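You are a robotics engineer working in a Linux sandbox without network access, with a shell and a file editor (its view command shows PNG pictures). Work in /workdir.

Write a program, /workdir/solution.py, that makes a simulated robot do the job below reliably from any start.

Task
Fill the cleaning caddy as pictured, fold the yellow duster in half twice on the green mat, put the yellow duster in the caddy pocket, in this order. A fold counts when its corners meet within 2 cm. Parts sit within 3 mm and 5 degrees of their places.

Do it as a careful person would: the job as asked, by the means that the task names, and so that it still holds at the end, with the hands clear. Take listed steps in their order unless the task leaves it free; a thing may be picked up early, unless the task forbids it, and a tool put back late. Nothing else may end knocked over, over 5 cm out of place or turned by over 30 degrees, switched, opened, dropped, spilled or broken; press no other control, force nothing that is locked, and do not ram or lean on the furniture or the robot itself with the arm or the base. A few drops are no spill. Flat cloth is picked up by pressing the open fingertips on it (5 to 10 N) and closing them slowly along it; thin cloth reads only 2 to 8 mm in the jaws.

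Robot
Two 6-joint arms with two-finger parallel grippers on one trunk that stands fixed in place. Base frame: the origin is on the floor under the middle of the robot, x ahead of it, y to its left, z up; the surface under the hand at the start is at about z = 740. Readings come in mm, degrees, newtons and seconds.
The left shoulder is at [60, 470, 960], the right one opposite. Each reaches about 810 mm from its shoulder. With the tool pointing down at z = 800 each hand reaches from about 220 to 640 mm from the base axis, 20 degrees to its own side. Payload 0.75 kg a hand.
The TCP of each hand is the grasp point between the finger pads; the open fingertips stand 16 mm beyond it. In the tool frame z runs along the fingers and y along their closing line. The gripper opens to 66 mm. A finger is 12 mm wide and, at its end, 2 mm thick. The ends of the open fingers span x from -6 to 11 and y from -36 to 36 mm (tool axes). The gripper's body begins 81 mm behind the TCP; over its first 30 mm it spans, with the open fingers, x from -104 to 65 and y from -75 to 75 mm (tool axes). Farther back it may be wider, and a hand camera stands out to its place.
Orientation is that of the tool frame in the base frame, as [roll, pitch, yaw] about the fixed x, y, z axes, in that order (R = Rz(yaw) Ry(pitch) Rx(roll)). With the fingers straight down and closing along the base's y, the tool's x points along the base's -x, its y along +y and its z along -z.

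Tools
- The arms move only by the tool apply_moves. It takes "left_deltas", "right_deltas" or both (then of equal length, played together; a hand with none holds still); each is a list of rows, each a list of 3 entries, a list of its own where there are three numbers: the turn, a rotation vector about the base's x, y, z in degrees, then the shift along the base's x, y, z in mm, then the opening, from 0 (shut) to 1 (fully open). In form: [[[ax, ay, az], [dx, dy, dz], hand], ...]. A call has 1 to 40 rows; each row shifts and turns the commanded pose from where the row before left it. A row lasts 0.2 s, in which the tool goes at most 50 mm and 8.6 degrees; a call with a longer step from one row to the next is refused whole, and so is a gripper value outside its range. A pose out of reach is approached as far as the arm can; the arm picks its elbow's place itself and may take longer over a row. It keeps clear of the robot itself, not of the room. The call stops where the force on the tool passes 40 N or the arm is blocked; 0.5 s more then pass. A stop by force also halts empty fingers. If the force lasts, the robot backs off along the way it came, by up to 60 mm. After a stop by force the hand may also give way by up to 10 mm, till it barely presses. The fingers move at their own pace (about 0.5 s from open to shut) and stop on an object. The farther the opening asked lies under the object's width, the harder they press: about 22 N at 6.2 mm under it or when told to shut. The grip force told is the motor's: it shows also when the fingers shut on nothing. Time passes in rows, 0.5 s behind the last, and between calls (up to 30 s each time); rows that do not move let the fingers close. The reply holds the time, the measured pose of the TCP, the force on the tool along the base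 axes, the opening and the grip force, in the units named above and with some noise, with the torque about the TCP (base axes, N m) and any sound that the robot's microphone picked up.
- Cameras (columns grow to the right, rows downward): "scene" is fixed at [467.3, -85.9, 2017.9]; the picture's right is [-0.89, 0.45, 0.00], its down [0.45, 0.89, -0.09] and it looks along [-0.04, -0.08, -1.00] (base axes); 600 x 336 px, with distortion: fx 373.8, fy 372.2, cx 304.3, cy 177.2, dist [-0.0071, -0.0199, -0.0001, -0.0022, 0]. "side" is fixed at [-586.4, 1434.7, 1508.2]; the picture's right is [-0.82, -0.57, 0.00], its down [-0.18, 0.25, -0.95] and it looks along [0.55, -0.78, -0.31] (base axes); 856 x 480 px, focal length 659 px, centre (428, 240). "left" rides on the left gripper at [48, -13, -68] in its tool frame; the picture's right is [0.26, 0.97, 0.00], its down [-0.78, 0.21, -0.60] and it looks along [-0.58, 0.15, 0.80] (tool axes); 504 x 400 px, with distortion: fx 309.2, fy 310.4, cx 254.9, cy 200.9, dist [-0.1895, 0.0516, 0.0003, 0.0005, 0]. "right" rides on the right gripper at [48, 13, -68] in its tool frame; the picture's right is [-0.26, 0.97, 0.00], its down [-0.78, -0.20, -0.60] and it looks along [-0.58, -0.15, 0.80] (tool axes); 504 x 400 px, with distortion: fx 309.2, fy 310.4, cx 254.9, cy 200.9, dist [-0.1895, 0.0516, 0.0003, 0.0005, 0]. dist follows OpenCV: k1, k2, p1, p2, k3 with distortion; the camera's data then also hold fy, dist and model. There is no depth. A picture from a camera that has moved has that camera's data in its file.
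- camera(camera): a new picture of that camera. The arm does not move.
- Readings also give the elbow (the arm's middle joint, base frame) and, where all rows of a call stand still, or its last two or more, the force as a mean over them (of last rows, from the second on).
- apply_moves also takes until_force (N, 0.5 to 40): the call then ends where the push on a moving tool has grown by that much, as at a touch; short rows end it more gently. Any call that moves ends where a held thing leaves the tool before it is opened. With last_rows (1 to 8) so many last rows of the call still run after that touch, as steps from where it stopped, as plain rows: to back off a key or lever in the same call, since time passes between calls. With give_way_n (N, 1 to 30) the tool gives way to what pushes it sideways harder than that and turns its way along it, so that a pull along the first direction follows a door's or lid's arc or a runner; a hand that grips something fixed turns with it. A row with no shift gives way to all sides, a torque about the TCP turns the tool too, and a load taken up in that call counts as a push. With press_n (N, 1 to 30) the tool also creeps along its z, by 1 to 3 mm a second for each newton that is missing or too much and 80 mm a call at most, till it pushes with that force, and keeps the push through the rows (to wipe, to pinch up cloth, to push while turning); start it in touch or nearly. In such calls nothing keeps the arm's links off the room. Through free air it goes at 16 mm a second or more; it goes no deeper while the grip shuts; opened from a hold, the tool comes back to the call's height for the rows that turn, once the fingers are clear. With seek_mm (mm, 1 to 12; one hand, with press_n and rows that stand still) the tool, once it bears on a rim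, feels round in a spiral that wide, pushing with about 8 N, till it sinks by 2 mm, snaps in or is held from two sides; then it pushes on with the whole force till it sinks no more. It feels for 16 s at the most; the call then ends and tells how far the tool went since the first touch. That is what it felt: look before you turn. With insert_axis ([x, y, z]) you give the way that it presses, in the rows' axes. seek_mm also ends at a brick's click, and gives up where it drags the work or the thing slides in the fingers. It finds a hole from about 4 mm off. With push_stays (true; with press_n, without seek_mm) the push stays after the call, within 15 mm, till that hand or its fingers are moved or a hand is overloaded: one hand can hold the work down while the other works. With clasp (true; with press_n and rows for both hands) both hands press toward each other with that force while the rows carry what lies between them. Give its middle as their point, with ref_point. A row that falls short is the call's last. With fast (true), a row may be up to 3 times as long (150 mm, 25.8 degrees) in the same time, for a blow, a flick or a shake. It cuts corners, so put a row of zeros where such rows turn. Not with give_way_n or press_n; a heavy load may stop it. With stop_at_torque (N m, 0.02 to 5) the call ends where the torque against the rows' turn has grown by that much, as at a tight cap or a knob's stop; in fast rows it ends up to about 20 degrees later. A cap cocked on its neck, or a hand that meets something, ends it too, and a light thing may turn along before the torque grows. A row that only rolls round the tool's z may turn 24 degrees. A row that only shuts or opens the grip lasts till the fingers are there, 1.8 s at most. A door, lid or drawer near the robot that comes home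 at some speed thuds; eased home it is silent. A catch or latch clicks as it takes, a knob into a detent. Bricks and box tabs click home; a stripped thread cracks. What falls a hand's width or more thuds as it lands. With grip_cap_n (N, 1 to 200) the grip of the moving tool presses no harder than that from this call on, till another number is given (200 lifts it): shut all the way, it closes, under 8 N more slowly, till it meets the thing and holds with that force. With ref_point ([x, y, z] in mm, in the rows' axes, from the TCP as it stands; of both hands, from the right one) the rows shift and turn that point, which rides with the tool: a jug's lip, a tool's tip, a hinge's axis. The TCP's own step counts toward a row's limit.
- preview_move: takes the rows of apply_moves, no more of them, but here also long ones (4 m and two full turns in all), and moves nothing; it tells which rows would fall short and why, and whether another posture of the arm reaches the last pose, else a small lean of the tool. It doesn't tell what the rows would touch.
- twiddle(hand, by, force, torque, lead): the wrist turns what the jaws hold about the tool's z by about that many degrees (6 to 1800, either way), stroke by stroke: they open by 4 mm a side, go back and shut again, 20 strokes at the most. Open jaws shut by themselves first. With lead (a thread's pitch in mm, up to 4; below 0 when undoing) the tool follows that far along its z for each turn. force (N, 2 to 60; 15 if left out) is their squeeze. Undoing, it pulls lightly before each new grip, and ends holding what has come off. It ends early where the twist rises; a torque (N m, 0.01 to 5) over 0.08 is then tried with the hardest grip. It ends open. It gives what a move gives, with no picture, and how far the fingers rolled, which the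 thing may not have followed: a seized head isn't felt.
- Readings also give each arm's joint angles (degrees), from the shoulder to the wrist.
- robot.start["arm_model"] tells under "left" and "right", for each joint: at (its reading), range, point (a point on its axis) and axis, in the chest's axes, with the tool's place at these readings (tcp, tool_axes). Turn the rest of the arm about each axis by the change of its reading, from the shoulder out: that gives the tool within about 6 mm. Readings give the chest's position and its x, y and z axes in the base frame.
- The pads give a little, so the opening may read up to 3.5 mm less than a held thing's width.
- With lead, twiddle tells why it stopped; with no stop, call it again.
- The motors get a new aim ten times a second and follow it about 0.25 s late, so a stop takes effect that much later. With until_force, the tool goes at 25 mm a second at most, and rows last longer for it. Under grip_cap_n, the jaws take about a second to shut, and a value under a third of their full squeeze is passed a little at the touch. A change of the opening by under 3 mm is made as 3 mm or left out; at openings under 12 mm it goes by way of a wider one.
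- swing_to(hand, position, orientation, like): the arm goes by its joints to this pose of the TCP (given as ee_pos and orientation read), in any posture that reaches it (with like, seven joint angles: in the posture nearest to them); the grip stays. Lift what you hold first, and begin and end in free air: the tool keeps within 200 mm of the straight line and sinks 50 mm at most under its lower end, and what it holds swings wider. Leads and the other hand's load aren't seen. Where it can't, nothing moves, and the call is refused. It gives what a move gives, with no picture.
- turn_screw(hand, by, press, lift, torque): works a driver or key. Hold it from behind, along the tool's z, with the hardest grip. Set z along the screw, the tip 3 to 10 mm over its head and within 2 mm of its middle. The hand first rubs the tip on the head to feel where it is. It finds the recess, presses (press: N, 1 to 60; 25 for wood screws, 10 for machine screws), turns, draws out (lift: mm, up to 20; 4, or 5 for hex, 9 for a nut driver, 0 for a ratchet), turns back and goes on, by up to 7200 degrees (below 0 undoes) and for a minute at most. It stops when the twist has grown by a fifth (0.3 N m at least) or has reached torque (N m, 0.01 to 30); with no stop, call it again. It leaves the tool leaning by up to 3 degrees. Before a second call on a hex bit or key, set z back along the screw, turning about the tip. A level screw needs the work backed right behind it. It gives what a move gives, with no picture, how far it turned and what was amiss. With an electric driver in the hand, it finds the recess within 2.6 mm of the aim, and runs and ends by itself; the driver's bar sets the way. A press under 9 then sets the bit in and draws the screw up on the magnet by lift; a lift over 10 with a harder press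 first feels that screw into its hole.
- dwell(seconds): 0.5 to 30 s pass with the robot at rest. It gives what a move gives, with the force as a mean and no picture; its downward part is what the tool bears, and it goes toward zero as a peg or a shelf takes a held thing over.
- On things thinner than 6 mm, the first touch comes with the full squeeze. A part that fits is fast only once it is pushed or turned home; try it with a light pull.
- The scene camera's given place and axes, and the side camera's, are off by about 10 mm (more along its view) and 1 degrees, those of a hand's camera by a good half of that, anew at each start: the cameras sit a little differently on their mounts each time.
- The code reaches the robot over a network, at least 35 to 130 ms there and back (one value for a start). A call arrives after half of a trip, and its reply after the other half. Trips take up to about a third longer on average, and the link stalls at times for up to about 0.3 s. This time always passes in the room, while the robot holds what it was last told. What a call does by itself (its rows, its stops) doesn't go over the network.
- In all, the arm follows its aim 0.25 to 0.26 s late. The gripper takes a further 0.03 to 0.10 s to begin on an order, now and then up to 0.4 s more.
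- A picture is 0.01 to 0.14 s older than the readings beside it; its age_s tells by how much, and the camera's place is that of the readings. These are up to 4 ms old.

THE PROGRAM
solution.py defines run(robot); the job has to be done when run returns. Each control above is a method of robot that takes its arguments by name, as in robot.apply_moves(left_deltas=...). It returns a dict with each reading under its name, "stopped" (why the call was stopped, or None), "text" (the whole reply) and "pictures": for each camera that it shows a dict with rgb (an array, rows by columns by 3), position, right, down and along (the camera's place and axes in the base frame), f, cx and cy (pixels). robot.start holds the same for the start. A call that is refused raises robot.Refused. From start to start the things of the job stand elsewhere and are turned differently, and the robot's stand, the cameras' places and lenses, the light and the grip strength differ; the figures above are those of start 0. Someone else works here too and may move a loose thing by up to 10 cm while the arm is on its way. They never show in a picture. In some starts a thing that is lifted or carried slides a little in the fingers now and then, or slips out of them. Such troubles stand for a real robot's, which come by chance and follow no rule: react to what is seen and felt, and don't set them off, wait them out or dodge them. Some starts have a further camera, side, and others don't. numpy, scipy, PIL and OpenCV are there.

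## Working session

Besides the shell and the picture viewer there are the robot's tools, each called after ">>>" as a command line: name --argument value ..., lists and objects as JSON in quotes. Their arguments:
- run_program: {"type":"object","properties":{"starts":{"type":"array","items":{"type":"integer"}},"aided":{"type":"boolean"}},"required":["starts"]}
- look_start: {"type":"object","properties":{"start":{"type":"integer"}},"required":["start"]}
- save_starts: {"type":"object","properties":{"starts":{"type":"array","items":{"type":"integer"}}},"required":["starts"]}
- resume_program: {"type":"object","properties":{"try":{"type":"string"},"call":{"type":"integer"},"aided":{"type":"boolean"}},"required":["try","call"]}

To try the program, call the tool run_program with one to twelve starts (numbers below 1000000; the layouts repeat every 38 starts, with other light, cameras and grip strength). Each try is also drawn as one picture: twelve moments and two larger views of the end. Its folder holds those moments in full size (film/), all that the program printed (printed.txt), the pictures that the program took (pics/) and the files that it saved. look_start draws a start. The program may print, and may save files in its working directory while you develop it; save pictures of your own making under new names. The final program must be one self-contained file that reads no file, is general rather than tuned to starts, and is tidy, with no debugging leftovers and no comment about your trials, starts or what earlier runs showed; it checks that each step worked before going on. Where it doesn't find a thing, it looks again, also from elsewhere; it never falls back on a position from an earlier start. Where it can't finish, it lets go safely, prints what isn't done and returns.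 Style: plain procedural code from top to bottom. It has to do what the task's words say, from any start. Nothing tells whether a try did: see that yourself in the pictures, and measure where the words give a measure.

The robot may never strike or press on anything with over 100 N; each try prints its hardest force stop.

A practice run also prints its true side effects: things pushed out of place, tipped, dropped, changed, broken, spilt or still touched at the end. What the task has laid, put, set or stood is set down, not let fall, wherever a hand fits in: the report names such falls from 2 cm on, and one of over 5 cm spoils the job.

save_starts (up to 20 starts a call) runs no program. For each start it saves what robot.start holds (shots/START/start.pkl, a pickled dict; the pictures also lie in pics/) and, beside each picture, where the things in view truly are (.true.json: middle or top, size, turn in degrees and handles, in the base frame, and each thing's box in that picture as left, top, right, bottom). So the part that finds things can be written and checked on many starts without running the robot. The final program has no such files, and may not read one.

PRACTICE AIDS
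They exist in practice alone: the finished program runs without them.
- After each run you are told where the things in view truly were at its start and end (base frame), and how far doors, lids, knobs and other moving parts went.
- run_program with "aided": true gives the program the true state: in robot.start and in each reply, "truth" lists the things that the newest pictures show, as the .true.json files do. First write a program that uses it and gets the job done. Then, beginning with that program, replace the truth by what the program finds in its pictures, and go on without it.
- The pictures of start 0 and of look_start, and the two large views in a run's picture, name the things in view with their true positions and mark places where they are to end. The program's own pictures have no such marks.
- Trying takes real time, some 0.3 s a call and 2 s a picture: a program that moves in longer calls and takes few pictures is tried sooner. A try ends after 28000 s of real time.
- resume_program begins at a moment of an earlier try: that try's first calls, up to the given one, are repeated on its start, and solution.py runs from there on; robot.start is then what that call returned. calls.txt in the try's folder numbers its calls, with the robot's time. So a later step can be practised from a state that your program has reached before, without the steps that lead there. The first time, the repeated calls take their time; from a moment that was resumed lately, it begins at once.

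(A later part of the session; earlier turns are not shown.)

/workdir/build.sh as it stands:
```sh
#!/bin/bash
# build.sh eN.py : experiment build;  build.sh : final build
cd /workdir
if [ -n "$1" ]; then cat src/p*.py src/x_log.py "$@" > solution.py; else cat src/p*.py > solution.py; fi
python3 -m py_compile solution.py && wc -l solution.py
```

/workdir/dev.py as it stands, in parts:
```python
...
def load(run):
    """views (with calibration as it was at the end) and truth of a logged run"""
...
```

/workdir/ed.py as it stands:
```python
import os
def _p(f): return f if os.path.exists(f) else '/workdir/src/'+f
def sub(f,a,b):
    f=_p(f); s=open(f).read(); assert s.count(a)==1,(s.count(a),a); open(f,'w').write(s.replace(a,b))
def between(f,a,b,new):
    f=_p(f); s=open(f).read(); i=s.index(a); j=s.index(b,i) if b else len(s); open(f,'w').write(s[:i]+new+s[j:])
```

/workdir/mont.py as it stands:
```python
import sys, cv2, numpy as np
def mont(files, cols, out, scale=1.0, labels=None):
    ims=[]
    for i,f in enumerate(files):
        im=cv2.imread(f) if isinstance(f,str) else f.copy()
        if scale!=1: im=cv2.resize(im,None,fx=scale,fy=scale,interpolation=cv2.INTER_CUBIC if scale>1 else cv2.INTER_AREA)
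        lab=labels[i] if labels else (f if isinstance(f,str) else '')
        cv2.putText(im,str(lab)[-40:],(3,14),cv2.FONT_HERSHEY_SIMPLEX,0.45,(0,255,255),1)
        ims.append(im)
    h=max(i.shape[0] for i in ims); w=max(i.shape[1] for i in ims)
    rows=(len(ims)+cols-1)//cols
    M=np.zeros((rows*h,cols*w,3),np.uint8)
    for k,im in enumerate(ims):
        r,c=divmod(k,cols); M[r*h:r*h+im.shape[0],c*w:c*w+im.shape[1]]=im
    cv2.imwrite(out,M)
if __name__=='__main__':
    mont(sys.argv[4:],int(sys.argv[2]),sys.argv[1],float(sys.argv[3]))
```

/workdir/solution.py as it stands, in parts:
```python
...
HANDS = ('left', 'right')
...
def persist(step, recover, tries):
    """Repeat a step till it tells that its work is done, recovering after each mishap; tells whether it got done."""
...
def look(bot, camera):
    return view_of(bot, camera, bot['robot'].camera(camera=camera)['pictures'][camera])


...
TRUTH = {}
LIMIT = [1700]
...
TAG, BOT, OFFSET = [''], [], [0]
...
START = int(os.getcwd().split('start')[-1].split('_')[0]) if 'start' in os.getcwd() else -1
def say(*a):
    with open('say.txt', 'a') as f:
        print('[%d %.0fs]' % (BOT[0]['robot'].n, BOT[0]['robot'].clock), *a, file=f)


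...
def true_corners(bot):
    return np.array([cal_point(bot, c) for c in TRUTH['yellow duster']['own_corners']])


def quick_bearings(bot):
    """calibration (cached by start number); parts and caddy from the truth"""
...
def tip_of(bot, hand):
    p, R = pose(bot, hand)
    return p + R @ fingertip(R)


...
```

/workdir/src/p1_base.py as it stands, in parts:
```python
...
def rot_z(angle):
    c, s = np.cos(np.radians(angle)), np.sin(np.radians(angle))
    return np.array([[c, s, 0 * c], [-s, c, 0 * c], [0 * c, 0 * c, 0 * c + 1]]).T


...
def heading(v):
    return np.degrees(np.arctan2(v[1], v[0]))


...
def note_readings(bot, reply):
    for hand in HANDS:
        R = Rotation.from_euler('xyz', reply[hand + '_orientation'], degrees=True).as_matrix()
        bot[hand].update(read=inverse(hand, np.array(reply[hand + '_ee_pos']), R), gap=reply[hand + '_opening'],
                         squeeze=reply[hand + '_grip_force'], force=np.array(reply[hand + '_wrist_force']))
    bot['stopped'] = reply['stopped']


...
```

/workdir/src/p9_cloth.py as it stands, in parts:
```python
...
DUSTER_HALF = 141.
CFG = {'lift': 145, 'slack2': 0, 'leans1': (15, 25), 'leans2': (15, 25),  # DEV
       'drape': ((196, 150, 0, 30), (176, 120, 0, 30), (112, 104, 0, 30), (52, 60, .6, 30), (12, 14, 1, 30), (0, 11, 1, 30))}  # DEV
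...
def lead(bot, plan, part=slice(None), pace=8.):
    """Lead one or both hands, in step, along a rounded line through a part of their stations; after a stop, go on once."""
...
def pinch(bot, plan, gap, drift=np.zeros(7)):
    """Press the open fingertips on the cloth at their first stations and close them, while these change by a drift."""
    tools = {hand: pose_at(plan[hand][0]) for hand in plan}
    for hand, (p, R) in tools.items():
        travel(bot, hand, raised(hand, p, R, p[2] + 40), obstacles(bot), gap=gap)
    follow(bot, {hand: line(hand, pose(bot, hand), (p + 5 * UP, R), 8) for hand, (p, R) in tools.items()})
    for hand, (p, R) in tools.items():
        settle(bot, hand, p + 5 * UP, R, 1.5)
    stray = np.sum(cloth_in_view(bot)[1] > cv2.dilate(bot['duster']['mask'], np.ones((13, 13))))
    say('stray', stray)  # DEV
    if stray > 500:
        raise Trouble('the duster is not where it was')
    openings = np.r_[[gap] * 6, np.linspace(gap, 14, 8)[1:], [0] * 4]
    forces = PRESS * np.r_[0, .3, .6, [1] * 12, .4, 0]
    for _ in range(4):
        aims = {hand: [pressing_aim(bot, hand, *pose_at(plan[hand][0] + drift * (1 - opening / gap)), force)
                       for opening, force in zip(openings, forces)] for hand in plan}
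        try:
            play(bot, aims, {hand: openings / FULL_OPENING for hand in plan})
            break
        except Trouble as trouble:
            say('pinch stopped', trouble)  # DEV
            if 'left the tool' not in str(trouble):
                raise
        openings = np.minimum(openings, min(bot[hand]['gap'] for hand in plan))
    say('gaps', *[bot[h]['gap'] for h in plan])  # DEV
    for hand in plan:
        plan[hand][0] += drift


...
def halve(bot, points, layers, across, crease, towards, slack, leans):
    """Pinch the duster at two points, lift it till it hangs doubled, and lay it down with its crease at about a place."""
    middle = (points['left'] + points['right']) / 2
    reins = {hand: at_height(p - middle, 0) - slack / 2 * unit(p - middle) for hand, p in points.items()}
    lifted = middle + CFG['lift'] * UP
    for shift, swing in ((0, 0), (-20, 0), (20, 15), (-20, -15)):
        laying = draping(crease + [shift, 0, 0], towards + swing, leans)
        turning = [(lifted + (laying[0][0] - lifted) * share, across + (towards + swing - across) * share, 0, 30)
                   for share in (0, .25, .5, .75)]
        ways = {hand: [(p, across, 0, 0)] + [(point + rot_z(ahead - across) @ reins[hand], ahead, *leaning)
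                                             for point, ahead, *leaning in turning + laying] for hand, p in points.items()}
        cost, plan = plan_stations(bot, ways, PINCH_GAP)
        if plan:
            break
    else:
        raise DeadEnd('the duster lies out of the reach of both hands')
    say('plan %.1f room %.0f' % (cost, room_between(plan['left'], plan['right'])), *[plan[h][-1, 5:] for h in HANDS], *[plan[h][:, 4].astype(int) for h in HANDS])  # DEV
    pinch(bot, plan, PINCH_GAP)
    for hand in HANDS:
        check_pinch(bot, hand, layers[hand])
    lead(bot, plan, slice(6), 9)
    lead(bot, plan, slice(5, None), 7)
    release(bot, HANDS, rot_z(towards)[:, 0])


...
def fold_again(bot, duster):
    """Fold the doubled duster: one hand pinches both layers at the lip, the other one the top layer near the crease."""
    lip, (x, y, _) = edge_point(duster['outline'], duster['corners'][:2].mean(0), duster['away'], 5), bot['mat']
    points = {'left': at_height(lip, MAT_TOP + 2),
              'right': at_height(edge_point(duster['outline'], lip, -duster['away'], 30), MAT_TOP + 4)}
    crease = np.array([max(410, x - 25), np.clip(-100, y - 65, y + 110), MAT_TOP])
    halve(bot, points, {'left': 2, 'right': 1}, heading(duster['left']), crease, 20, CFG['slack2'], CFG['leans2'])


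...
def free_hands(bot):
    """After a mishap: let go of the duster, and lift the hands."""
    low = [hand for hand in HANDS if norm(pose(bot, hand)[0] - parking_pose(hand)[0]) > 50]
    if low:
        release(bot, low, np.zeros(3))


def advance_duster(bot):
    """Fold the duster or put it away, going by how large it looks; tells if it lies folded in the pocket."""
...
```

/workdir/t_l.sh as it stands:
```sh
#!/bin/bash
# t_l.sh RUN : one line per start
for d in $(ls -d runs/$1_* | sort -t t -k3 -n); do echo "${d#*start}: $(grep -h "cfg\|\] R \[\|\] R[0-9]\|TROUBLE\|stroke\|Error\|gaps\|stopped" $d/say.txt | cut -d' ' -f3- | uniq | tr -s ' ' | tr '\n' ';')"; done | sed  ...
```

```bash
cd /workdir && grep -n "CFG\[" runs/042_start0/solution.py | cut -c1-170 | head; cat > /tmp/e.py <<'EOF'
from ed import *
sub('p9_cloth.py',"duster['away'], 5), bot['mat']","duster['away'], CFG['inset']), bot['mat']")
sub('p9_cloth.py',"CFG = {'lift': 145,","CFG = {'inset': 5, 'lift': 145,")
sub('p9_cloth.py',"    say('stray', stray)  # DEV\n","    say('stray', stray)  # DEV\n    TAG[0] == 'yellow duster 2' and look(bot, 'left')  # DEV\n")
sub('p9_cloth.py',"    lead(bot, plan, slice(6), 9)\n","    TAG[0] == 'yellow duster 2' and [look(bot, h) for h in HANDS]  # DEV\n    lead(bot, plan, slice(6), 9)\n    TAG[0] == 'yellow duster 2' and [look(bot, h) for h in HANDS]  # DEV\n    say('hang', (true_corners(bot) - tip_of(bot, 'left')).round().astype(int).tolist() if TRUTH else '')  # DEV\n")
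EOF
PYTHONPATH=. python3 /tmp/e.py
cat > e32.py <<'EOF'


def experiment(bot):
    LIMIT[0] = 400
    k = STARTS.index(START) % 4
    CFG['leans2'] = (50, 25)
    CFG['drape'] = ((196, 150, 0, 15), (176, 120, 0, 15), (112, 104, .2, 20), (52, 60, .8, 30), (12, 14, 1, 30), (0, 11, 1, 30))
    CFG['leans1'], CFG['inset'] = [((15, 25), 9), ((15, 25), 13), ((40, 25), 12), ((40, 25), 16)][k]
    quick_bearings(bot)
    say('cfg', k)
    persist(lambda: advance_duster(bot), lambda: free_hands(bot), 4)


STARTS = [154, 155, 162, 168, 170, 175, 0, 1, 7, 19, 22, 9]
EOF
./build.sh e32.py
```

```text
1872:    if CFG['drag']:
1873:        stroke(bot, 'left', np.r_[at_height(station[:3] + frame @ [-50, -8, 0], MAT_TOP + 3), station[3], 0, station[5:]], frame[:, 0] * CFG['drag'], CFG['push'])
1879:    lip, (x, y, _) = edge_point(duster['outline'], duster['corners'][:2].mean(0), duster['away'], CFG['lip']), bot['mat']
1880:    points = {'left': at_height(lip, MAT_TOP + 2), 'right': at_height(edge_point(duster['outline'], lip, -duster['away'], CFG['inset']), MAT_TOP + 4)}
1895:    lifting = [(held + outward * gap / 2, across, CFG['lean'], 0), (held - outward * 25 + 70 * UP, across, 0, 30), (lifted, across, 0, 30)]
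1901:                      ((-102, 209, 0), (-100, 174, 0), (-93, 142, 10), (-40, 120, 15), (23, 65, .8 * CFG['end']), (50 - CFG['h'] / 3, 7 + CFG['h'], CFG['end']), (60 
1920:    aside = p + outward * CFG['shift'] + CFG['rise'] * UP
1921:    follow(bot, {'right': [inverse('right', p + (aside - p) * share, R) for share in (.6, 1, 1)]}, {'right': [CFG['open'] / FULL_OPENING]})
1929:            for ahead, up in ((-15, 70), (-15, 25), (-12, CFG['sweep']), (20, CFG['sweep']), (50, CFG['sweep']), (54, 20), (54, 80))]
1939:    apex = duster['outline'][reach > reach.max() - 12].mean(0) + CFG['lat'] * np.cross(UP, outward)
2222 solution.py
```

>>> run_program --starts '[154,155,162,168,170,175,0,1,7,19,22,9]' --aided true

```text
start 154: the program ran to its end; ended at 168 s after 48 calls; force stops 0; side effects: none; picture: runs/049_start154/film.png
truly, at the start (base frame, mm): cleaning caddy middle [475.0, -413.0, 753.0], turned 97.0 degrees; contact spray can middle [777.0, 230.0, 792.0], turned 134.0 degrees; key polish bottle middle [531.0, 404.0, 788.0], turned -45.0 degrees; swab tube middle [747.0, 389.0, 782.0], turned 0.0 degrees; key brush middle [536.0, 268.0, 786.0], turned 174.0 degrees; head cleaner bottle middle [594.0, 229.0, 775.0], turned -6.0 degrees; fader grease pot middle [611.0, 324.0, 763.0], turned 71.0 degrees; dust blower middle [357.0, 399.0, 794.0], turned 70.0 degrees; cleaning cassette box middle [460.0, 236.0, 773.0], turned -110.0 degrees; screen wipes pack middle [439.0, 324.0, 770.0], turned 158.0 degrees; yellow duster middle [511.0, -36.0, 743.0], its own corners [[354.0, 98.0, 743.0], [376.0, -182.0, 744.0], [659.0, -165.0, 743.0], [637.0, 115.0, 743.0]], 100% lying open; green mat top [510.0, -35.0, 742.0], turned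 -90.0 degrees; caddy pocket top [548.0, -404.0, 746.0], turned 97.0 degrees; yellow patch plug middle [393.0, 684.0, 745.0], turned -177.0 degrees; yellow patch plug middle [437.0, 684.0, 745.0], turned -176.0 degrees; yellow patch lead middle [415.0, 587.0, 742.0]
truly, at the end (base frame, mm): cleaning caddy middle [475.0, -413.0, 753.0], turned 97.0 degrees; contact spray can middle [777.0, 230.0, 792.0], turned 134.0 degrees; key polish bottle middle [531.0, 404.0, 788.0], turned -45.0 degrees; swab tube middle [747.0, 389.0, 782.0], turned 0.0 degrees; key brush middle [536.0, 268.0, 786.0], turned 174.0 degrees; head cleaner bottle middle [594.0, 229.0, 775.0], turned -6.0 degrees; fader grease pot middle [611.0, 324.0, 763.0], turned 71.0 degrees; dust blower middle [357.0, 399.0, 794.0], turned 70.0 degrees; cleaning cassette box middle [460.0, 236.0, 773.0], turned -110.0 degrees; screen wipes pack middle [439.0, 324.0, 770.0], turned 158.0 degrees; yellow duster middle [561.0, -401.0, 751.0], its own corners [[492.0, -340.0, 748.0], [490.0, -347.0, 756.0], [480.0, -347.0, 753.0], [489.0, -355.0, 750.0]], 28% lying open; green mat top [510.0, -35.0, 742.0], turned -90.0 degrees; caddy pocket top [548.0, -404.0, 746.0], turned 97.0 degrees; yellow patch plug middle [393.0, 684.0, 745.0], turned -177.0 degrees; yellow patch lead middle [415.0, 587.0, 742.0]; yellow patch plug middle [437.0, 684.0, 745.0], turned -176.0 degrees

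start 155: the program ran to its end; ended at 176 s after 55 calls; force stops 0; side effects: none; picture: runs/049_start155/film.png
truly, at the start (base frame, mm): cleaning caddy middle [472.0, -455.0, 753.0], turned 103.0 degrees; contact spray can middle [559.0, 207.0, 792.0], turned -19.0 degrees; key polish bottle middle [347.0, 202.0, 788.0], turned 78.0 degrees; swab tube middle [651.0, 319.0, 782.0], turned 174.0 degrees; key brush middle [601.0, 141.0, 786.0], turned 38.0 degrees; head cleaner bottle middle [280.0, 218.0, 775.0], turned 117.0 degrees; fader grease pot middle [336.0, 336.0, 763.0], turned -179.0 degrees; dust blower middle [642.0, 230.0, 794.0], turned -72.0 degrees; cleaning cassette box middle [528.0, 308.0, 773.0], turned -57.0 degrees; screen wipes pack middle [411.0, 190.0, 770.0], turned -113.0 degrees; yellow duster middle [470.0, -66.0, 743.0], its own corners [[320.0, 75.0, 743.0], [328.0, -206.0, 744.0], [612.0, -202.0, 743.0], [603.0, 79.0, 743.0]], 100% lying open; green mat top [460.0, -85.0, 742.0], turned -90.0 degrees; caddy pocket top [543.0, -438.0, 746.0], turned 103.0 degrees; caddy leaflet middle [738.0, -78.0, 873.0], turned -91.0 degrees
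truly, at the end (base frame, mm): cleaning caddy middle [472.0, -455.0, 753.0], turned 103.0 degrees; contact spray can middle [559.0, 207.0, 792.0], turned -19.0 degrees; key polish bottle middle [347.0, 202.0, 788.0], turned 78.0 degrees; swab tube middle [651.0, 319.0, 782.0], turned 174.0 degrees; key brush middle [601.0, 141.0, 786.0], turned 38.0 degrees; head cleaner bottle middle [280.0, 218.0, 775.0], turned 117.0 degrees; fader grease pot middle [336.0, 336.0, 763.0], turned -179.0 degrees; dust blower middle [642.0, 230.0, 794.0], turned -72.0 degrees; cleaning cassette box middle [528.0, 308.0, 773.0], turned -57.0 degrees; screen wipes pack middle [411.0, 190.0, 770.0], turned -113.0 degrees; yellow duster middle [560.0, -432.0, 751.0], its own corners [[480.0, -388.0, 747.0], [481.0, -393.0, 767.0], [475.0, -396.0, 763.0], [486.0, -401.0, 748.0]], 28% lying open; green mat top [460.0, -85.0, 742.0], turned -90.0 degrees; caddy pocket top [543.0, -438.0, 746.0], turned 103.0 degrees; yellow patch plug middle [343.0, 634.0, 745.0], turned -177.0 degrees; yellow patch plug middle [387.0, 634.0, 745.0], turned -176.0 degrees; yellow patch lead middle [365.0, 537.0, 742.0]

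start 162: the program ran to its end; ended at 171 s after 51 calls; force stops 0; side effects: none; picture: runs/049_start162/film.png
truly, at the start (base frame, mm): cleaning caddy middle [443.0, -311.0, 753.0], turned -96.0 degrees; contact spray can middle [368.0, 250.0, 792.0], turned 6.0 degrees; key polish bottle middle [639.0, 492.0, 788.0], turned -37.0 degrees; swab tube middle [292.0, 253.0, 782.0], turned 145.0 degrees; key brush middle [758.0, 355.0, 786.0], turned -107.0 degrees; head cleaner bottle middle [435.0, 260.0, 775.0], turned 7.0 degrees; fader grease pot middle [651.0, 317.0, 763.0], turned -16.0 degrees; dust blower middle [539.0, 456.0, 794.0], turned 82.0 degrees; cleaning cassette box middle [513.0, 307.0, 773.0], turned -86.0 degrees; screen wipes pack middle [394.0, 375.0, 770.0], turned -65.0 degrees; yellow duster middle [479.0, 5.0, 743.0], its own corners [[324.0, 141.0, 743.0], [342.0, -139.0, 744.0], [625.0, -126.0, 743.0], [607.0, 154.0, 743.0]], 100% lying open; green mat top [460.0, 15.0, 742.0], turned -90.0 degrees; caddy pocket top [370.0, -304.0, 746.0], turned -96.0 degrees; yellow patch plug middle [343.0, 734.0, 745.0], turned -177.0 degrees; yellow patch plug middle [387.0, 734.0, 745.0], turned -176.0 degrees; yellow patch lead middle [365.0, 637.0, 742.0]
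truly, at the end (base frame, mm): cleaning caddy middle [443.0, -311.0, 753.0], turned -96.0 degrees; contact spray can middle [368.0, 250.0, 792.0], turned 6.0 degrees; key polish bottle middle [639.0, 492.0, 788.0], turned -37.0 degrees; swab tube middle [292.0, 253.0, 782.0], turned 145.0 degrees; key brush middle [758.0, 355.0, 786.0], turned -107.0 degrees; head cleaner bottle middle [435.0, 260.0, 775.0], turned 7.0 degrees; fader grease pot middle [651.0, 317.0, 763.0], turned -16.0 degrees; dust blower middle [539.0, 456.0, 794.0], turned 82.0 degrees; cleaning cassette box middle [513.0, 307.0, 773.0], turned -86.0 degrees; screen wipes pack middle [394.0, 375.0, 770.0], turned -65.0 degrees; yellow duster middle [380.0, -309.0, 753.0], its own corners [[324.0, -240.0, 747.0], [321.0, -241.0, 764.0], [314.0, -243.0, 760.0], [322.0, -258.0, 747.0]], 27% lying open; green mat top [460.0, 15.0, 742.0], turned -90.0 degrees; caddy pocket top [370.0, -304.0, 746.0], turned -96.0 degrees; yellow patch lead middle [365.0, 637.0, 742.0]; yellow patch plug middle [343.0, 734.0, 745.0], turned -177.0 degrees; yellow patch plug middle [387.0, 734.0, 745.0], turned -176.0 degrees

start 168: the program ran to its end; ended at 171 s after 54 calls; force stops 1, the hardest at 40 N; side effects: care cloth is still touched; picture: runs/049_start168/film.png
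truly, at the start (base frame, mm): cleaning caddy middle [643.0, -500.0, 753.0], turned 93.0 degrees; contact spray can middle [596.0, 102.0, 792.0], turned -62.0 degrees; key polish bottle middle [652.0, 298.0, 788.0], turned 128.0 degrees; swab tube middle [688.0, 204.0, 782.0], turned -22.0 degrees; key brush middle [485.0, 140.0, 786.0], turned -177.0 degrees; head cleaner bottle middle [680.0, 138.0, 775.0], turned 133.0 degrees; fader grease pot middle [395.0, 326.0, 763.0], turned 31.0 degrees; dust blower middle [574.0, 210.0, 794.0], turned -172.0 degrees; cleaning cassette box middle [422.0, 219.0, 773.0], turned -88.0 degrees; screen wipes pack middle [417.0, 117.0, 770.0], turned 65.0 degrees; yellow duster middle [511.0, -136.0, 743.0], its own corners [[354.0, -2.0, 743.0], [376.0, -282.0, 744.0], [659.0, -265.0, 743.0], [637.0, 15.0, 743.0]], 100% lying open; green mat top [510.0, -135.0, 742.0], turned -90.0 degrees; caddy pocket top [716.0, -496.0, 746.0], turned 93.0 degrees; yellow patch plug middle [393.0, 584.0, 745.0], turned -177.0 degrees; yellow patch plug middle [437.0, 584.0, 745.0], turned -176.0 degrees; modular synth middle [540.0, 755.0, 772.0], turned -90.0 degrees
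truly, at the end (base frame, mm): cleaning caddy middle [643.0, -500.0, 753.0], turned 93.0 degrees; contact spray can middle [596.0, 102.0, 792.0], turned -62.0 degrees; key polish bottle middle [652.0, 298.0, 788.0], turned 128.0 degrees; swab tube middle [688.0, 204.0, 782.0], turned -22.0 degrees; key brush middle [485.0, 140.0, 786.0], turned -177.0 degrees; head cleaner bottle middle [680.0, 138.0, 775.0], turned 133.0 degrees; fader grease pot middle [395.0, 326.0, 763.0], turned 31.0 degrees; dust blower middle [574.0, 210.0, 794.0], turned -172.0 degrees; cleaning cassette box middle [422.0, 219.0, 773.0], turned -88.0 degrees; screen wipes pack middle [417.0, 117.0, 770.0], turned 65.0 degrees; yellow duster middle [418.0, -122.0, 749.0], its own corners [[351.0, -82.0, 742.0], [354.0, -96.0, 775.0], [352.0, -92.0, 751.0], [354.0, -92.0, 744.0]], 27% lying open; green mat top [510.0, -135.0, 742.0], turned -90.0 degrees; caddy pocket top [716.0, -496.0, 746.0], turned 93.0 degrees; yellow patch plug middle [393.0, 584.0, 745.0], turned -177.0 degrees; yellow patch plug middle [437.0, 584.0, 745.0], turned -176.0 degrees; yellow patch lead middle [415.0, 487.0, 742.0]
Mishap: the duster's lowest layer was not caught
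Mishap: stopped in row 12 (right hand): the force on the tool passed its limit at 40 N (the readings are from after the stop); the commanded pose is now the measured one

start 170: the program ran to its end; ended at 163 s after 47 calls; force stops 0; side effects: none; picture: runs/049_start170/film.png
truly, at the start (base frame, mm): cleaning caddy middle [494.0, -403.0, 754.0], turned -173.0 degrees; contact spray can middle [699.0, 207.0, 792.0], turned -84.0 degrees; key polish bottle middle [694.0, 271.0, 788.0], turned -34.0 degrees; swab tube middle [631.0, 362.0, 782.0], turned -159.0 degrees; key brush middle [514.0, 349.0, 786.0], turned -107.0 degrees; head cleaner bottle middle [459.0, 350.0, 775.0], turned -42.0 degrees; fader grease pot middle [371.0, 222.0, 763.0], turned 136.0 degrees; dust blower middle [486.0, 217.0, 794.0], turned -28.0 degrees; cleaning cassette box middle [312.0, 327.0, 773.0], turned -48.0 degrees; screen wipes pack middle [600.0, 292.0, 770.0], turned 99.0 degrees; yellow duster middle [461.0, -36.0, 743.0], its own corners [[304.0, 98.0, 743.0], [326.0, -182.0, 744.0], [609.0, -165.0, 743.0], [587.0, 115.0, 743.0]], 100% lying open; green mat top [460.0, -35.0, 742.0], turned -90.0 degrees; caddy pocket top [485.0, -330.0, 747.0], turned -173.0 degrees; caddy leaflet middle [745.0, -44.0, 873.0], turned -91.0 degrees; orange patch lead middle [455.0, 512.0, 742.0]; purple patch lead middle [545.0, 512.0, 742.0]
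truly, at the end (base frame, mm): cleaning caddy middle [494.0, -403.0, 754.0], turned -173.0 degrees; contact spray can middle [699.0, 207.0, 792.0], turned -84.0 degrees; key polish bottle middle [694.0, 271.0, 788.0], turned -34.0 degrees; swab tube middle [631.0, 362.0, 782.0], turned -159.0 degrees; key brush middle [514.0, 349.0, 786.0], turned -107.0 degrees; head cleaner bottle middle [459.0, 350.0, 775.0], turned -42.0 degrees; fader grease pot middle [371.0, 222.0, 763.0], turned 136.0 degrees; dust blower middle [486.0, 217.0, 794.0], turned -28.0 degrees; cleaning cassette box middle [312.0, 327.0, 773.0], turned -48.0 degrees; screen wipes pack middle [600.0, 292.0, 770.0], turned 99.0 degrees; yellow duster middle [494.0, -332.0, 753.0], its own corners [[423.0, -280.0, 749.0], [428.0, -281.0, 759.0], [414.0, -281.0, 758.0], [422.0, -294.0, 749.0]], 28% lying open; green mat top [460.0, -35.0, 742.0], turned -90.0 degrees; caddy pocket top [485.0, -330.0, 747.0], turned -173.0 degrees; yellow patch plug middle [343.0, 684.0, 745.0], turned -177.0 degrees; yellow patch lead middle [365.0, 587.0, 742.0]; yellow patch plug middle [387.0, 684.0, 745.0], turned -176.0 degrees

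start 175: the program ran to its end; ended at 180 s after 55 calls; force stops 0; side effects: none; picture: runs/049_start175/film.png
truly, at the start (base frame, mm): cleaning caddy middle [445.0, -397.0, 753.0], turned -88.0 degrees; contact spray can middle [428.0, 225.0, 792.0], turned -55.0 degrees; key polish bottle middle [324.0, 210.0, 788.0], turned 58.0 degrees; swab tube middle [487.0, 259.0, 782.0], turned 95.0 degrees; key brush middle [703.0, 208.0, 786.0], turned 179.0 degrees; head cleaner bottle middle [582.0, 425.0, 775.0], turned -60.0 degrees; fader grease pot middle [584.0, 343.0, 763.0], turned -160.0 degrees; dust blower middle [583.0, 219.0, 794.0], turned -102.0 degrees; cleaning cassette box middle [376.0, 317.0, 773.0], turned -55.0 degrees; screen wipes pack middle [254.0, 311.0, 770.0], turned -109.0 degrees; yellow duster middle [406.0, -12.0, 743.0], its own corners [[254.0, 127.0, 743.0], [266.0, -154.0, 744.0], [550.0, -146.0, 743.0], [537.0, 135.0, 743.0]], 100% lying open; green mat top [410.0, -35.0, 742.0], turned -90.0 degrees; caddy pocket top [371.0, -400.0, 746.0], turned -88.0 degrees; caddy leaflet middle [694.0, -47.0, 873.0], turned -91.0 degrees; orange patch lead middle [405.0, 512.0, 742.0]
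truly, at the end (base frame, mm): cleaning caddy middle [445.0, -397.0, 753.0], turned -88.0 degrees; contact spray can middle [428.0, 225.0, 792.0], turned -55.0 degrees; key polish bottle middle [324.0, 210.0, 788.0], turned 58.0 degrees; swab tube middle [487.0, 259.0, 782.0], turned 95.0 degrees; key brush middle [703.0, 208.0, 786.0], turned 179.0 degrees; head cleaner bottle middle [582.0, 425.0, 775.0], turned -60.0 degrees; fader grease pot middle [584.0, 343.0, 763.0], turned -160.0 degrees; dust blower middle [583.0, 219.0, 794.0], turned -102.0 degrees; cleaning cassette box middle [376.0, 317.0, 773.0], turned -55.0 degrees; screen wipes pack middle [254.0, 311.0, 770.0], turned -109.0 degrees; yellow duster middle [380.0, -394.0, 751.0], its own corners [[320.0, -326.0, 747.0], [323.0, -331.0, 755.0], [310.0, -333.0, 755.0], [313.0, -335.0, 747.0]], 28% lying open; green mat top [410.0, -35.0, 742.0], turned -90.0 degrees; caddy pocket top [371.0, -400.0, 746.0], turned -88.0 degrees; yellow patch lead middle [315.0, 587.0, 742.0]; orange patch plug middle [383.0, 609.0, 745.0], turned -177.0 degrees; orange patch lead middle [405.0, 512.0, 742.0]

start 0: the program ran to its end; ended at 172 s after 53 calls; force stops 0; side effects: none; picture: runs/049_start0/film.png
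truly, at the start (base frame, mm): cleaning caddy middle [496.0, -529.0, 753.0], turned -92.0 degrees; contact spray can middle [306.0, 272.0, 792.0], turned -56.0 degrees; key polish bottle middle [548.0, 134.0, 788.0], turned 142.0 degrees; swab tube middle [579.0, 216.0, 782.0], turned -48.0 degrees; key brush middle [475.0, 73.0, 786.0], turned -59.0 degrees; head cleaner bottle middle [617.0, 140.0, 775.0], turned -5.0 degrees; fader grease pot middle [309.0, 60.0, 763.0], turned -157.0 degrees; dust blower middle [489.0, 254.0, 794.0], turned -165.0 degrees; cleaning cassette box middle [459.0, 160.0, 773.0], turned -109.0 degrees; screen wipes pack middle [415.0, 66.0, 770.0], turned -98.0 degrees; yellow duster middle [414.0, -217.0, 743.0], its own corners [[252.0, -90.0, 743.0], [285.0, -369.0, 744.0], [567.0, -340.0, 743.0], [534.0, -61.0, 743.0]], 100% lying open; green mat top [410.0, -185.0, 742.0], turned -90.0 degrees; caddy pocket top [423.0, -527.0, 746.0], turned -92.0 degrees; modular synth middle [440.0, 705.0, 772.0], turned -90.0 degrees; yellow patch plug middle [337.0, 534.0, 745.0], turned -176.0 degrees; yellow patch plug middle [293.0, 534.0, 745.0], turned -177.0 degrees
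truly, at the end (base frame, mm): cleaning caddy middle [496.0, -529.0, 753.0], turned -92.0 degrees; contact spray can middle [306.0, 272.0, 792.0], turned -56.0 degrees; key polish bottle middle [548.0, 134.0, 788.0], turned 142.0 degrees; swab tube middle [579.0, 216.0, 782.0], turned -48.0 degrees; key brush middle [475.0, 73.0, 786.0], turned -59.0 degrees; head cleaner bottle middle [617.0, 140.0, 775.0], turned -5.0 degrees; fader grease pot middle [309.0, 60.0, 763.0], turned -157.0 degrees; dust blower middle [489.0, 254.0, 794.0], turned -165.0 degrees; cleaning cassette box middle [459.0, 160.0, 773.0], turned -109.0 degrees; screen wipes pack middle [410.0, 68.0, 770.0], turned -101.0 degrees; yellow duster middle [433.0, -526.0, 753.0], its own corners [[367.0, -463.0, 747.0], [371.0, -470.0, 762.0], [361.0, -469.0, 761.0], [371.0, -472.0, 748.0]], 27% lying open; green mat top [410.0, -185.0, 742.0], turned -90.0 degrees; caddy pocket top [423.0, -527.0, 746.0], turned -92.0 degrees; yellow patch plug middle [293.0, 534.0, 745.0], turned -177.0 degrees; yellow patch plug middle [337.0, 534.0, 745.0], turned -176.0 degrees; modular synth middle [440.0, 705.0, 772.0], turned -90.0 degrees

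start 1: the program ran to its end; ended at 174 s after 53 calls; force stops 0; side effects: none; picture: runs/049_start1/film.png
truly, at the start (base frame, mm): cleaning caddy middle [454.0, -427.0, 753.0], turned 91.0 degrees; contact spray can middle [535.0, 214.0, 792.0], turned -46.0 degrees; key polish bottle middle [466.0, 107.0, 788.0], turned 100.0 degrees; swab tube middle [693.0, 181.0, 782.0], turned 66.0 degrees; key brush middle [515.0, 309.0, 786.0], turned 68.0 degrees; head cleaner bottle middle [622.0, 248.0, 775.0], turned 74.0 degrees; fader grease pot middle [319.0, 132.0, 763.0], turned -145.0 degrees; dust blower middle [622.0, 160.0, 794.0], turned 43.0 degrees; cleaning cassette box middle [337.0, 254.0, 773.0], turned -65.0 degrees; screen wipes pack middle [390.0, 117.0, 770.0], turned 102.0 degrees; yellow duster middle [461.0, -136.0, 743.0], its own corners [[304.0, -2.0, 743.0], [326.0, -282.0, 744.0], [609.0, -265.0, 743.0], [587.0, 15.0, 743.0]], 100% lying open; green mat top [460.0, -135.0, 742.0], turned -90.0 degrees; caddy pocket top [527.0, -427.0, 746.0], turned 91.0 degrees; yellow patch plug middle [387.0, 584.0, 745.0], turned -176.0 degrees; yellow patch plug middle [343.0, 584.0, 745.0], turned -177.0 degrees; modular synth middle [490.0, 755.0, 772.0], turned -90.0 degrees
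truly, at the end (base frame, mm): cleaning caddy middle [454.0, -427.0, 753.0], turned 91.0 degrees; contact spray can middle [535.0, 214.0, 792.0], turned -46.0 degrees; key polish bottle middle [466.0, 107.0, 788.0], turned 100.0 degrees; swab tube middle [693.0, 181.0, 782.0], turned 66.0 degrees; key brush middle [515.0, 309.0, 786.0], turned 68.0 degrees; head cleaner bottle middle [622.0, 248.0, 775.0], turned 74.0 degrees; fader grease pot middle [319.0, 132.0, 763.0], turned -145.0 degrees; dust blower middle [622.0, 160.0, 794.0], turned 43.0 degrees; cleaning cassette box middle [337.0, 254.0, 773.0], turned -65.0 degrees; screen wipes pack middle [390.0, 117.0, 770.0], turned 102.0 degrees; yellow duster middle [538.0, -425.0, 753.0], its own corners [[463.0, -372.0, 747.0], [468.0, -378.0, 759.0], [458.0, -381.0, 759.0], [464.0, -387.0, 747.0]], 27% lying open; green mat top [460.0, -135.0, 742.0], turned -90.0 degrees; caddy pocket top [527.0, -427.0, 746.0], turned 91.0 degrees; yellow patch plug middle [343.0, 584.0, 745.0], turned -177.0 degrees; yellow patch plug middle [387.0, 584.0, 745.0], turned -176.0 degrees; yellow patch lead middle [365.0, 487.0, 742.0]

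start 7: the program ran to its end; ended at 171 s after 51 calls; force stops 0; side effects: none; picture: runs/049_start7/film.png
truly, at the start (base frame, mm): cleaning caddy middle [473.0, -357.0, 753.0], turned -84.0 degrees; contact spray can middle [543.0, 362.0, 792.0], turned 81.0 degrees; key polish bottle middle [475.0, 301.0, 788.0], turned -53.0 degrees; swab tube middle [368.0, 369.0, 782.0], turned -47.0 degrees; key brush middle [684.0, 293.0, 786.0], turned 179.0 degrees; head cleaner bottle middle [593.0, 316.0, 775.0], turned 91.0 degrees; fader grease pot middle [294.0, 228.0, 763.0], turned -141.0 degrees; dust blower middle [317.0, 438.0, 794.0], turned -31.0 degrees; cleaning cassette box middle [452.0, 413.0, 773.0], turned -81.0 degrees; screen wipes pack middle [392.0, 285.0, 770.0], turned 8.0 degrees; yellow duster middle [481.0, 5.0, 743.0], its own corners [[325.0, 140.0, 743.0], [345.0, -140.0, 744.0], [628.0, -125.0, 743.0], [608.0, 155.0, 743.0]], 100% lying open; green mat top [460.0, 15.0, 742.0], turned -90.0 degrees; caddy pocket top [400.0, -365.0, 746.0], turned -84.0 degrees
truly, at the end (base frame, mm): cleaning caddy middle [473.0, -357.0, 753.0], turned -84.0 degrees; contact spray can middle [543.0, 362.0, 792.0], turned 81.0 degrees; key polish bottle middle [475.0, 301.0, 788.0], turned -53.0 degrees; swab tube middle [368.0, 369.0, 782.0], turned -47.0 degrees; key brush middle [684.0, 293.0, 786.0], turned 179.0 degrees; head cleaner bottle middle [593.0, 316.0, 775.0], turned 91.0 degrees; fader grease pot middle [294.0, 228.0, 763.0], turned -141.0 degrees; dust blower middle [317.0, 438.0, 794.0], turned -31.0 degrees; cleaning cassette box middle [452.0, 413.0, 773.0], turned -81.0 degrees; screen wipes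 pack middle [392.0, 285.0, 770.0], turned 8.0 degrees; yellow duster middle [405.0, -366.0, 751.0], its own corners [[346.0, -298.0, 748.0], [346.0, -300.0, 763.0], [337.0, -304.0, 758.0], [344.0, -317.0, 747.0]], 28% lying open; green mat top [460.0, 15.0, 742.0], turned -90.0 degrees; caddy pocket top [400.0, -365.0, 746.0], turned -84.0 degrees; yellow patch lead middle [365.0, 637.0, 742.0]; yellow patch plug middle [343.0, 734.0, 745.0], turned -177.0 degrees; yellow patch plug middle [387.0, 734.0, 745.0], turned -176.0 degrees

start 19: the program ran to its end; ended at 174 s after 52 calls; force stops 0; side effects: none; picture: runs/049_start19/film.png
truly, at the start (base frame, mm): cleaning caddy middle [528.0, -528.0, 753.0], turned -82.0 degrees; contact spray can middle [281.0, 149.0, 792.0], turned 72.0 degrees; key polish bottle middle [514.0, 255.0, 788.0], turned 165.0 degrees; swab tube middle [446.0, 125.0, 782.0], turned 69.0 degrees; key brush middle [517.0, 108.0, 786.0], turned 135.0 degrees; head cleaner bottle middle [569.0, 129.0, 775.0], turned 9.0 degrees; fader grease pot middle [626.0, 246.0, 763.0], turned -4.0 degrees; dust blower middle [378.0, 120.0, 794.0], turned -99.0 degrees; cleaning cassette box middle [456.0, 211.0, 773.0], turned -86.0 degrees; screen wipes pack middle [404.0, 190.0, 770.0], turned -125.0 degrees; yellow duster middle [454.0, -145.0, 743.0], its own corners [[304.0, -3.0, 743.0], [311.0, -284.0, 744.0], [595.0, -282.0, 743.0], [588.0, -1.0, 743.0]], 100% lying open; green mat top [460.0, -135.0, 742.0], turned -90.0 degrees; caddy pocket top [455.0, -538.0, 746.0], turned -82.0 degrees; yellow patch plug middle [387.0, 584.0, 745.0], turned -176.0 degrees; yellow patch plug middle [343.0, 584.0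, 745.0], turned -177.0 degrees; modular synth middle [490.0, 755.0, 772.0], turned -90.0 degrees
truly, at the end (base frame, mm): cleaning caddy middle [528.0, -528.0, 753.0], turned -82.0 degrees; contact spray can middle [281.0, 149.0, 792.0], turned 72.0 degrees; key polish bottle middle [514.0, 255.0, 788.0], turned 165.0 degrees; swab tube middle [446.0, 125.0, 782.0], turned 69.0 degrees; key brush middle [517.0, 108.0, 786.0], turned 135.0 degrees; head cleaner bottle middle [569.0, 129.0, 775.0], turned 9.0 degrees; fader grease pot middle [626.0, 246.0, 763.0], turned -4.0 degrees; dust blower middle [378.0, 120.0, 794.0], turned -99.0 degrees; cleaning cassette box middle [456.0, 211.0, 773.0], turned -86.0 degrees; screen wipes pack middle [404.0, 190.0, 770.0], turned -125.0 degrees; yellow duster middle [470.0, -533.0, 752.0], its own corners [[394.0, -485.0, 747.0], [394.0, -489.0, 764.0], [385.0, -491.0, 763.0], [403.0, -501.0, 748.0]], 28% lying open; green mat top [460.0, -135.0, 742.0], turned -90.0 degrees; caddy pocket top [455.0, -538.0, 746.0], turned -82.0 degrees; yellow patch plug middle [343.0, 584.0, 745.0], turned -177.0 degrees; yellow patch plug middle [387.0, 584.0, 745.0], turned -176.0 degrees; yellow patch lead middle [365.0, 487.0, 742.0]

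start 22: the program ran to its end; ended at 173 s after 48 calls; force stops 0; side effects: none; picture: runs/049_start22/film.png
truly, at the start (base frame, mm): cleaning caddy middle [495.0, -355.0, 753.0], turned -76.0 degrees; contact spray can middle [596.0, 337.0, 792.0], turned 48.0 degrees; key polish bottle middle [492.0, 408.0, 788.0], turned -14.0 degrees; swab tube middle [599.0, 433.0, 782.0], turned 35.0 degrees; key brush middle [703.0, 279.0, 786.0], turned 42.0 degrees; head cleaner bottle middle [428.0, 326.0, 775.0], turned -176.0 degrees; fader grease pot middle [308.0, 259.0, 763.0], turned -23.0 degrees; dust blower middle [685.0, 468.0, 794.0], turned 156.0 degrees; cleaning cassette box middle [297.0, 394.0, 773.0], turned -74.0 degrees; screen wipes pack middle [517.0, 243.0, 770.0], turned -168.0 degrees; yellow duster middle [448.0, 44.0, 743.0], its own corners [[297.0, 185.0, 743.0], [307.0, -96.0, 744.0], [590.0, -92.0, 743.0], [581.0, 189.0, 743.0]], 100% lying open; green mat top [460.0, 15.0, 742.0], turned -90.0 degrees; caddy pocket top [423.0, -374.0, 746.0], turned -76.0 degrees; yellow patch plug middle [343.0, 734.0, 745.0], turned -177.0 degrees; yellow patch plug middle [387.0, 734.0, 745.0], turned -176.0 degrees; yellow patch lead middle [365.0, 637.0, 742.0]
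truly, at the end (base frame, mm): cleaning caddy middle [495.0, -355.0, 753.0], turned -76.0 degrees; contact spray can middle [596.0, 337.0, 792.0], turned 48.0 degrees; key polish bottle middle [492.0, 408.0, 788.0], turned -14.0 degrees; swab tube middle [599.0, 433.0, 782.0], turned 35.0 degrees; key brush middle [703.0, 279.0, 786.0], turned 42.0 degrees; head cleaner bottle middle [428.0, 326.0, 775.0], turned -176.0 degrees; fader grease pot middle [308.0, 259.0, 763.0], turned -23.0 degrees; dust blower middle [685.0, 468.0, 794.0], turned 156.0 degrees; cleaning cassette box middle [297.0, 394.0, 773.0], turned -74.0 degrees; screen wipes pack middle [517.0, 243.0, 770.0], turned -168.0 degrees; yellow duster middle [430.0, -367.0, 752.0], its own corners [[351.0, -321.0, 747.0], [354.0, -325.0, 752.0], [351.0, -325.0, 749.0], [358.0, -328.0, 748.0]], 28% lying open; green mat top [460.0, 15.0, 742.0], turned -90.0 degrees; caddy pocket top [423.0, -374.0, 746.0], turned -76.0 degrees; yellow patch lead middle [365.0, 637.0, 742.0]; yellow patch plug middle [343.0, 734.0, 745.0], turned -177.0 degrees; yellow patch plug middle [387.0, 734.0, 745.0], turned -176.0 degrees

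start 9: the program ran to its end; ended at 170 s after 54 calls; force stops 0; side effects: none; picture: runs/049_start9/film.png
truly, at the start (base frame, mm): cleaning caddy middle [548.0, -442.0, 753.0], turned 100.0 degrees; contact spray can middle [321.0, 179.0, 792.0], turned 97.0 degrees; key polish bottle middle [556.0, 334.0, 788.0], turned 69.0 degrees; swab tube middle [721.0, 346.0, 782.0], turned -73.0 degrees; key brush middle [720.0, 283.0, 786.0], turned -155.0 degrees; head cleaner bottle middle [601.0, 258.0, 775.0], turned 149.0 degrees; fader grease pot middle [306.0, 303.0, 763.0], turned 7.0 degrees; dust blower middle [519.0, 171.0, 794.0], turned -111.0 degrees; cleaning cassette box middle [453.0, 266.0, 773.0], turned -44.0 degrees; screen wipes pack middle [298.0, 122.0, 771.0], turned -138.0 degrees; yellow duster middle [438.0, -76.0, 743.0], its own corners [[281.0, 58.0, 743.0], [303.0, -223.0, 744.0], [587.0, -204.0, 743.0], [564.0, 76.0, 743.0]], 100% lying open; green mat top [460.0, -85.0, 742.0], turned -90.0 degrees; caddy pocket top [621.0, -429.0, 746.0], turned 100.0 degrees; yellow patch plug middle [343.0, 634.0, 745.0], turned -177.0 degrees; yellow patch plug middle [387.0, 634.0, 745.0], turned -176.0 degrees; modular synth middle [490.0, 805.0, 772.0], turned -90.0 degrees
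truly, at the end (base frame, mm): cleaning caddy middle [548.0, -442.0, 753.0], turned 100.0 degrees; contact spray can middle [321.0, 179.0, 792.0], turned 97.0 degrees; key polish bottle middle [556.0, 334.0, 788.0], turned 69.0 degrees; swab tube middle [721.0, 346.0, 782.0], turned -73.0 degrees; key brush middle [720.0, 283.0, 786.0], turned -155.0 degrees; head cleaner bottle middle [601.0, 258.0, 775.0], turned 149.0 degrees; fader grease pot middle [306.0, 303.0, 763.0], turned 7.0 degrees; dust blower middle [519.0, 171.0, 794.0], turned -111.0 degrees; cleaning cassette box middle [453.0, 266.0, 773.0], turned -44.0 degrees; screen wipes pack middle [298.0, 122.0, 771.0], turned -138.0 degrees; yellow duster middle [626.0, -429.0, 753.0], its own corners [[554.0, -376.0, 747.0], [549.0, -383.0, 755.0], [546.0, -386.0, 755.0], [556.0, -396.0, 747.0]], 27% lying open; green mat top [460.0, -85.0, 742.0], turned -90.0 degrees; caddy pocket top [621.0, -429.0, 746.0], turned 100.0 degrees; yellow patch plug middle [343.0, 634.0, 745.0], turned -177.0 degrees; yellow patch plug middle [387.0, 634.0, 745.0], turned -176.0 degrees; yellow patch lead middle [365.0, 537.0, 742.0]
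```

```bash
cd /workdir; ./t_l.sh 049 | cut -c1-330
```

```text
7: cfg 0;gaps 2.2 2.2;R1 [ 6 -4] [-2 -4];gaps 6.2 2.0;R [ 9 13 5] [-12 -4 -7] z749 max 15;gaps 4.6;R3 [2 9 0] [-19 -6 -2] z763 max 23
154: cfg 0;gaps 3.3 4.0;R1 [ 7 -3] [-2 -2];gaps 3.3 1.8;R [ 6 14 7] [-8 -3 -4] z749 max 14;gaps 3.5;R3 [ 5 13 3] [-14 -5 -7] z756 max 15
170: cfg 0;gaps 3.4 2.2;R1 [ 6 -2] [-2 -2];gaps 3.3 1.9;R [ 5 10 0] [-5 2 3] z749 max 11;gaps 4.6;R3 [ 4 9 -5] [-14 1 -2] z759 max 18
19: cfg 1;gaps 3.7 4.8;R1 [10 -2] [-1 -1];gaps 5.9 4.0;R [ 6 11 5] [-4 -3 -3] z749 max 12;gaps 5.0;R3 [-4 10 1] [-18 -3 -4] z764 max 25
155: cfg 1;gaps 5.0 3.3;R1 [ 8 -4] [ 1 -4];gaps 4.3 3.6;R [1 9 0] [-2 -3 -1] z749 max 10;gaps 5.0;R3 [-1 7 1] [-14 -6 -5] z767 max 21
175: cfg 1;gaps 5.0 3.3;R1 [ 9 -3] [ 1 -2];pinch stopped stopped in row 12 (right hand): the held thing left the tool; the commanded pose is now the measured one;gaps 4.3 3.6;R [3 9 1] [-1 -5 -2] z749 max 11;gaps 4.0;R3 [ 7 10 -3] [-9 -7 -5] z755 max 15
0: cfg 2;gaps 2.3 2.3;R1 [ 4 -4] [-2 -3];gaps 6.1 4.6;R [ 2 10 2] [-5 -7 -8] z749 max 13;gaps 4.2;R3 [-3 6 -4] [-9 -6 -7] z762 max 17
22: cfg 2;gaps 2.4 2.2;R1 [ 3 -4] [-2 -4];gaps 3.5 3.7;R [ 6 11 4] [-5 -2 -2] z749 max 12;gaps 5.3;R3 [-5 1 -2] [-9 -4 -5] z752 max 10
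162: cfg 2;gaps 2.0 2.2;R1 [ 6 -4] [-4 -3];gaps 3.6 1.8;R [ 5 10 1] [-5 1 -1] z749 max 11;gaps 4.8;R3 [ 1 10 3] [-18 -3 -1] z764 max 24
1: cfg 3;gaps 2.5 2.8;R1 [ 5 -3] [-3 -4];gaps 5.3 2.0;R [ 6 10 2] [-6 -4 -6] z749 max 11;gaps 4.2;R3 [ 3 7 -3] [-15 -8 -7] z759 max 16
9: cfg 3;gaps 3.8 4.5;R1 [ 5 -3] [-5 -3];gaps 3.2 1.9;R [4 8 6] [-4 -2 -4] z749 max 9;gaps 4.5;R3 [ 3 10 7] [-20 -8 -6] z755 max 20
168: cfg 3;gaps 2.2 2.2;R1 [ 5 -2] [-5 -2];gaps 3.1 2.0;R [ 8 12 5] [-6 2 -2] z749 max 12;gaps 4.2;TROUBLE the duster's lowest layer was not caught;R [ 9 11 4] [-7 -2 -1] z760 max 18;pinch stopped stopped in row 12 (right hand): the force on the tool passed its limit at 40 N (the readings are from after the stop); the commanded 
```

```bash
cd /workdir && grep -h "plan3" runs/049_*/say.txt | cut -d' ' -f4- | tr '\n' ' '; cat > t_c.py <<'EOF'
from dev import *
for s in sys.argv[2:]:
    L=pickle.load(open(f'runs/{sys.argv[1]}_start{s}/log.pkl','rb')); print(s)
    for e in L:
        if e['tag']=='yellow duster 3':
            D=[t for t in e['reply'].get('truth',[]) if t['name']=='yellow duster']
            if not D: continue
            b=pickle.loads(e['state']); note_readings(b,e['reply']) if 'right_ee_pos' in e['reply'] else 0
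            T=np.array(D[0]['own_corners'],float); c=np.array(D[0]['centre'])
            F=rot_z(heading(T.mean(0)-c)+45); X=((T-T[0])@F*[1,-1,1])[[3,2,1]]
            print('  ',e['n'],e['call'][:5],list(e['reply'].get('pictures',{})),'tip',tip_of(b,'right').round(),'gap',b['right']['gap'],'c0z',T[0,2],*X.T.round().astype(int))
EOF
python3 t_c.py 049 19 162 | cut -c1-150
```

```text
[133.  25.   0.   0.] [136.  25.   0.   0.] [142.  25.   0.   0.] [148.  25.   0.   0.] [128.  25.   0.   0.] [ 60. -10.  24.   0.] [ 60. -10.  24.   0.] [142.  25.   0.   0.] [137.  25.   0.   0.] [143.  20.   0.   0.] [148.  25.   0.   0.] [141.  25.   0.   0.] [145.  25.   0.   0.] 19
   40 apply [] tip [314. -95. 784.] gap 50.8 c0z 743.0 [ 6 11  5] [-4 -3 -3] [1 3 6]
   41 apply [] tip [314. -94. 750.] gap 50.8 c0z 743.0 [ 6 11  5] [-4 -3 -3] [1 3 6]
   42 camer ['scene'] tip [314. -94. 750.] gap 50.8 c0z 743.0 [ 6 11  5] [-4 -3 -3] [1 3 6]
   43 apply [] tip [ 335. -103.  745.] gap 5.0 c0z 750.0 [ 2 13  9] [ -5 -10  -2] [-4  9 21]
   44 apply [] tip [ 360. -118.  814.] gap 4.8 c0z 821.0 [ 4 12  6] [-4 -8 -4] [-5 16 21]
   45 camer ['right'] tip [ 360. -118.  814.] gap 4.8 c0z 821.0 [ 4 12  6] [-4 -8 -4] [-5 16 21]
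   46 apply [] tip [ 504. -470.  943.] gap 4.8 c0z 950.0 [ 5 14  8] [-1  0  1] [-5 16 21]
   47 apply [] tip [ 539. -601.  954.] gap 4.8 c0z 961.0 [ 4 13  6] [1 5 3] [-5 16 22]
   48 apply [] tip [ 423. -512.  788.] gap 4.8 c0z 793.0 [ 2 16 10] [-4 -3  3] [-3 16 21]
   49 apply [] tip [ 404. -496.  789.] gap 66.0 c0z 747.0 [-4 10  1] [-18  -3  -4] [ 1 16 17]
   50 apply [] tip [ 403. -495.  858.] gap 66.0 c0z 747.0 [-4 10  1] [-18  -3  -4] [ 1 16 17]
   51 apply [] tip [ 268. -618. 1003.] gap 66.0 c0z 747.0 [-4 10  1] [-18  -3  -4] [ 1 16 17]
   52 camer ['scene'] tip [ 268. -618. 1003.] gap 66.0 c0z 747.0 [-4 10  1] [-18  -3  -4] [ 1 16 17]
162
   39 apply [] tip [319. -53. 784.] gap 50.8 c0z 743.0 [ 5 10  1] [-5  1 -1] [1 3 6]
   40 apply [] tip [318. -53. 750.] gap 50.8 c0z 743.0 [ 5 10  1] [-5  1 -1] [1 3 6]
   41 camer ['scene'] tip [318. -53. 750.] gap 50.8 c0z 743.0 [ 5 10  1] [-5  1 -1] [1 3 6]
   42 apply [] tip [338. -63. 744.] gap 4.8 c0z 748.0 [4 6 4] [-5 -5 -2] [-3  3 27]
   43 apply [] tip [364. -78. 814.] gap 4.6 c0z 817.0 [4 5 0] [-4 -5 -5] [-2  4 27]
   44 camer ['right'] tip [364. -78. 814.] gap 4.6 c0z 817.0 [4 5 0] [-4 -5 -5] [-2  4 27]
   45 apply [] tip [ 437. -390.  954.] gap 4.4 c0z 958.0 [6 7 6] [ 1  2 -2] [-3  4 27]
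   46 apply [] tip [ 436. -391.  954.] gap 4.4 c0z 958.0 [6 8 6] [ 2  2 -2] [-3  4 27]
   47 apply [] tip [ 346. -276.  787.] gap 4.4 c0z 790.0 [3 7 8] [-5 -4  3] [-2  4 27]
   48 apply [] tip [ 331. -256.  787.] gap 66.0 c0z 747.0 [ 1 10  3] [-18  -3  -1] [ 0 13 17]
   49 apply [] tip [ 331. -255.  856.] gap 66.0 c0z 747.0 [ 1 10  3] [-18  -3  -1] [ 0 13 17]
   50 apply [] tip [ 269. -619. 1002.] gap 66.0 c0z 747.0 [ 1 10  3] [-18  -3  -1] [ 0 13 17]
   51 camer ['scene'] tip [ 269. -619. 1002.] gap 66.0 c0z 747.0 [ 1 10  3] [-18  -3  -1] [ 0 13 17]
```

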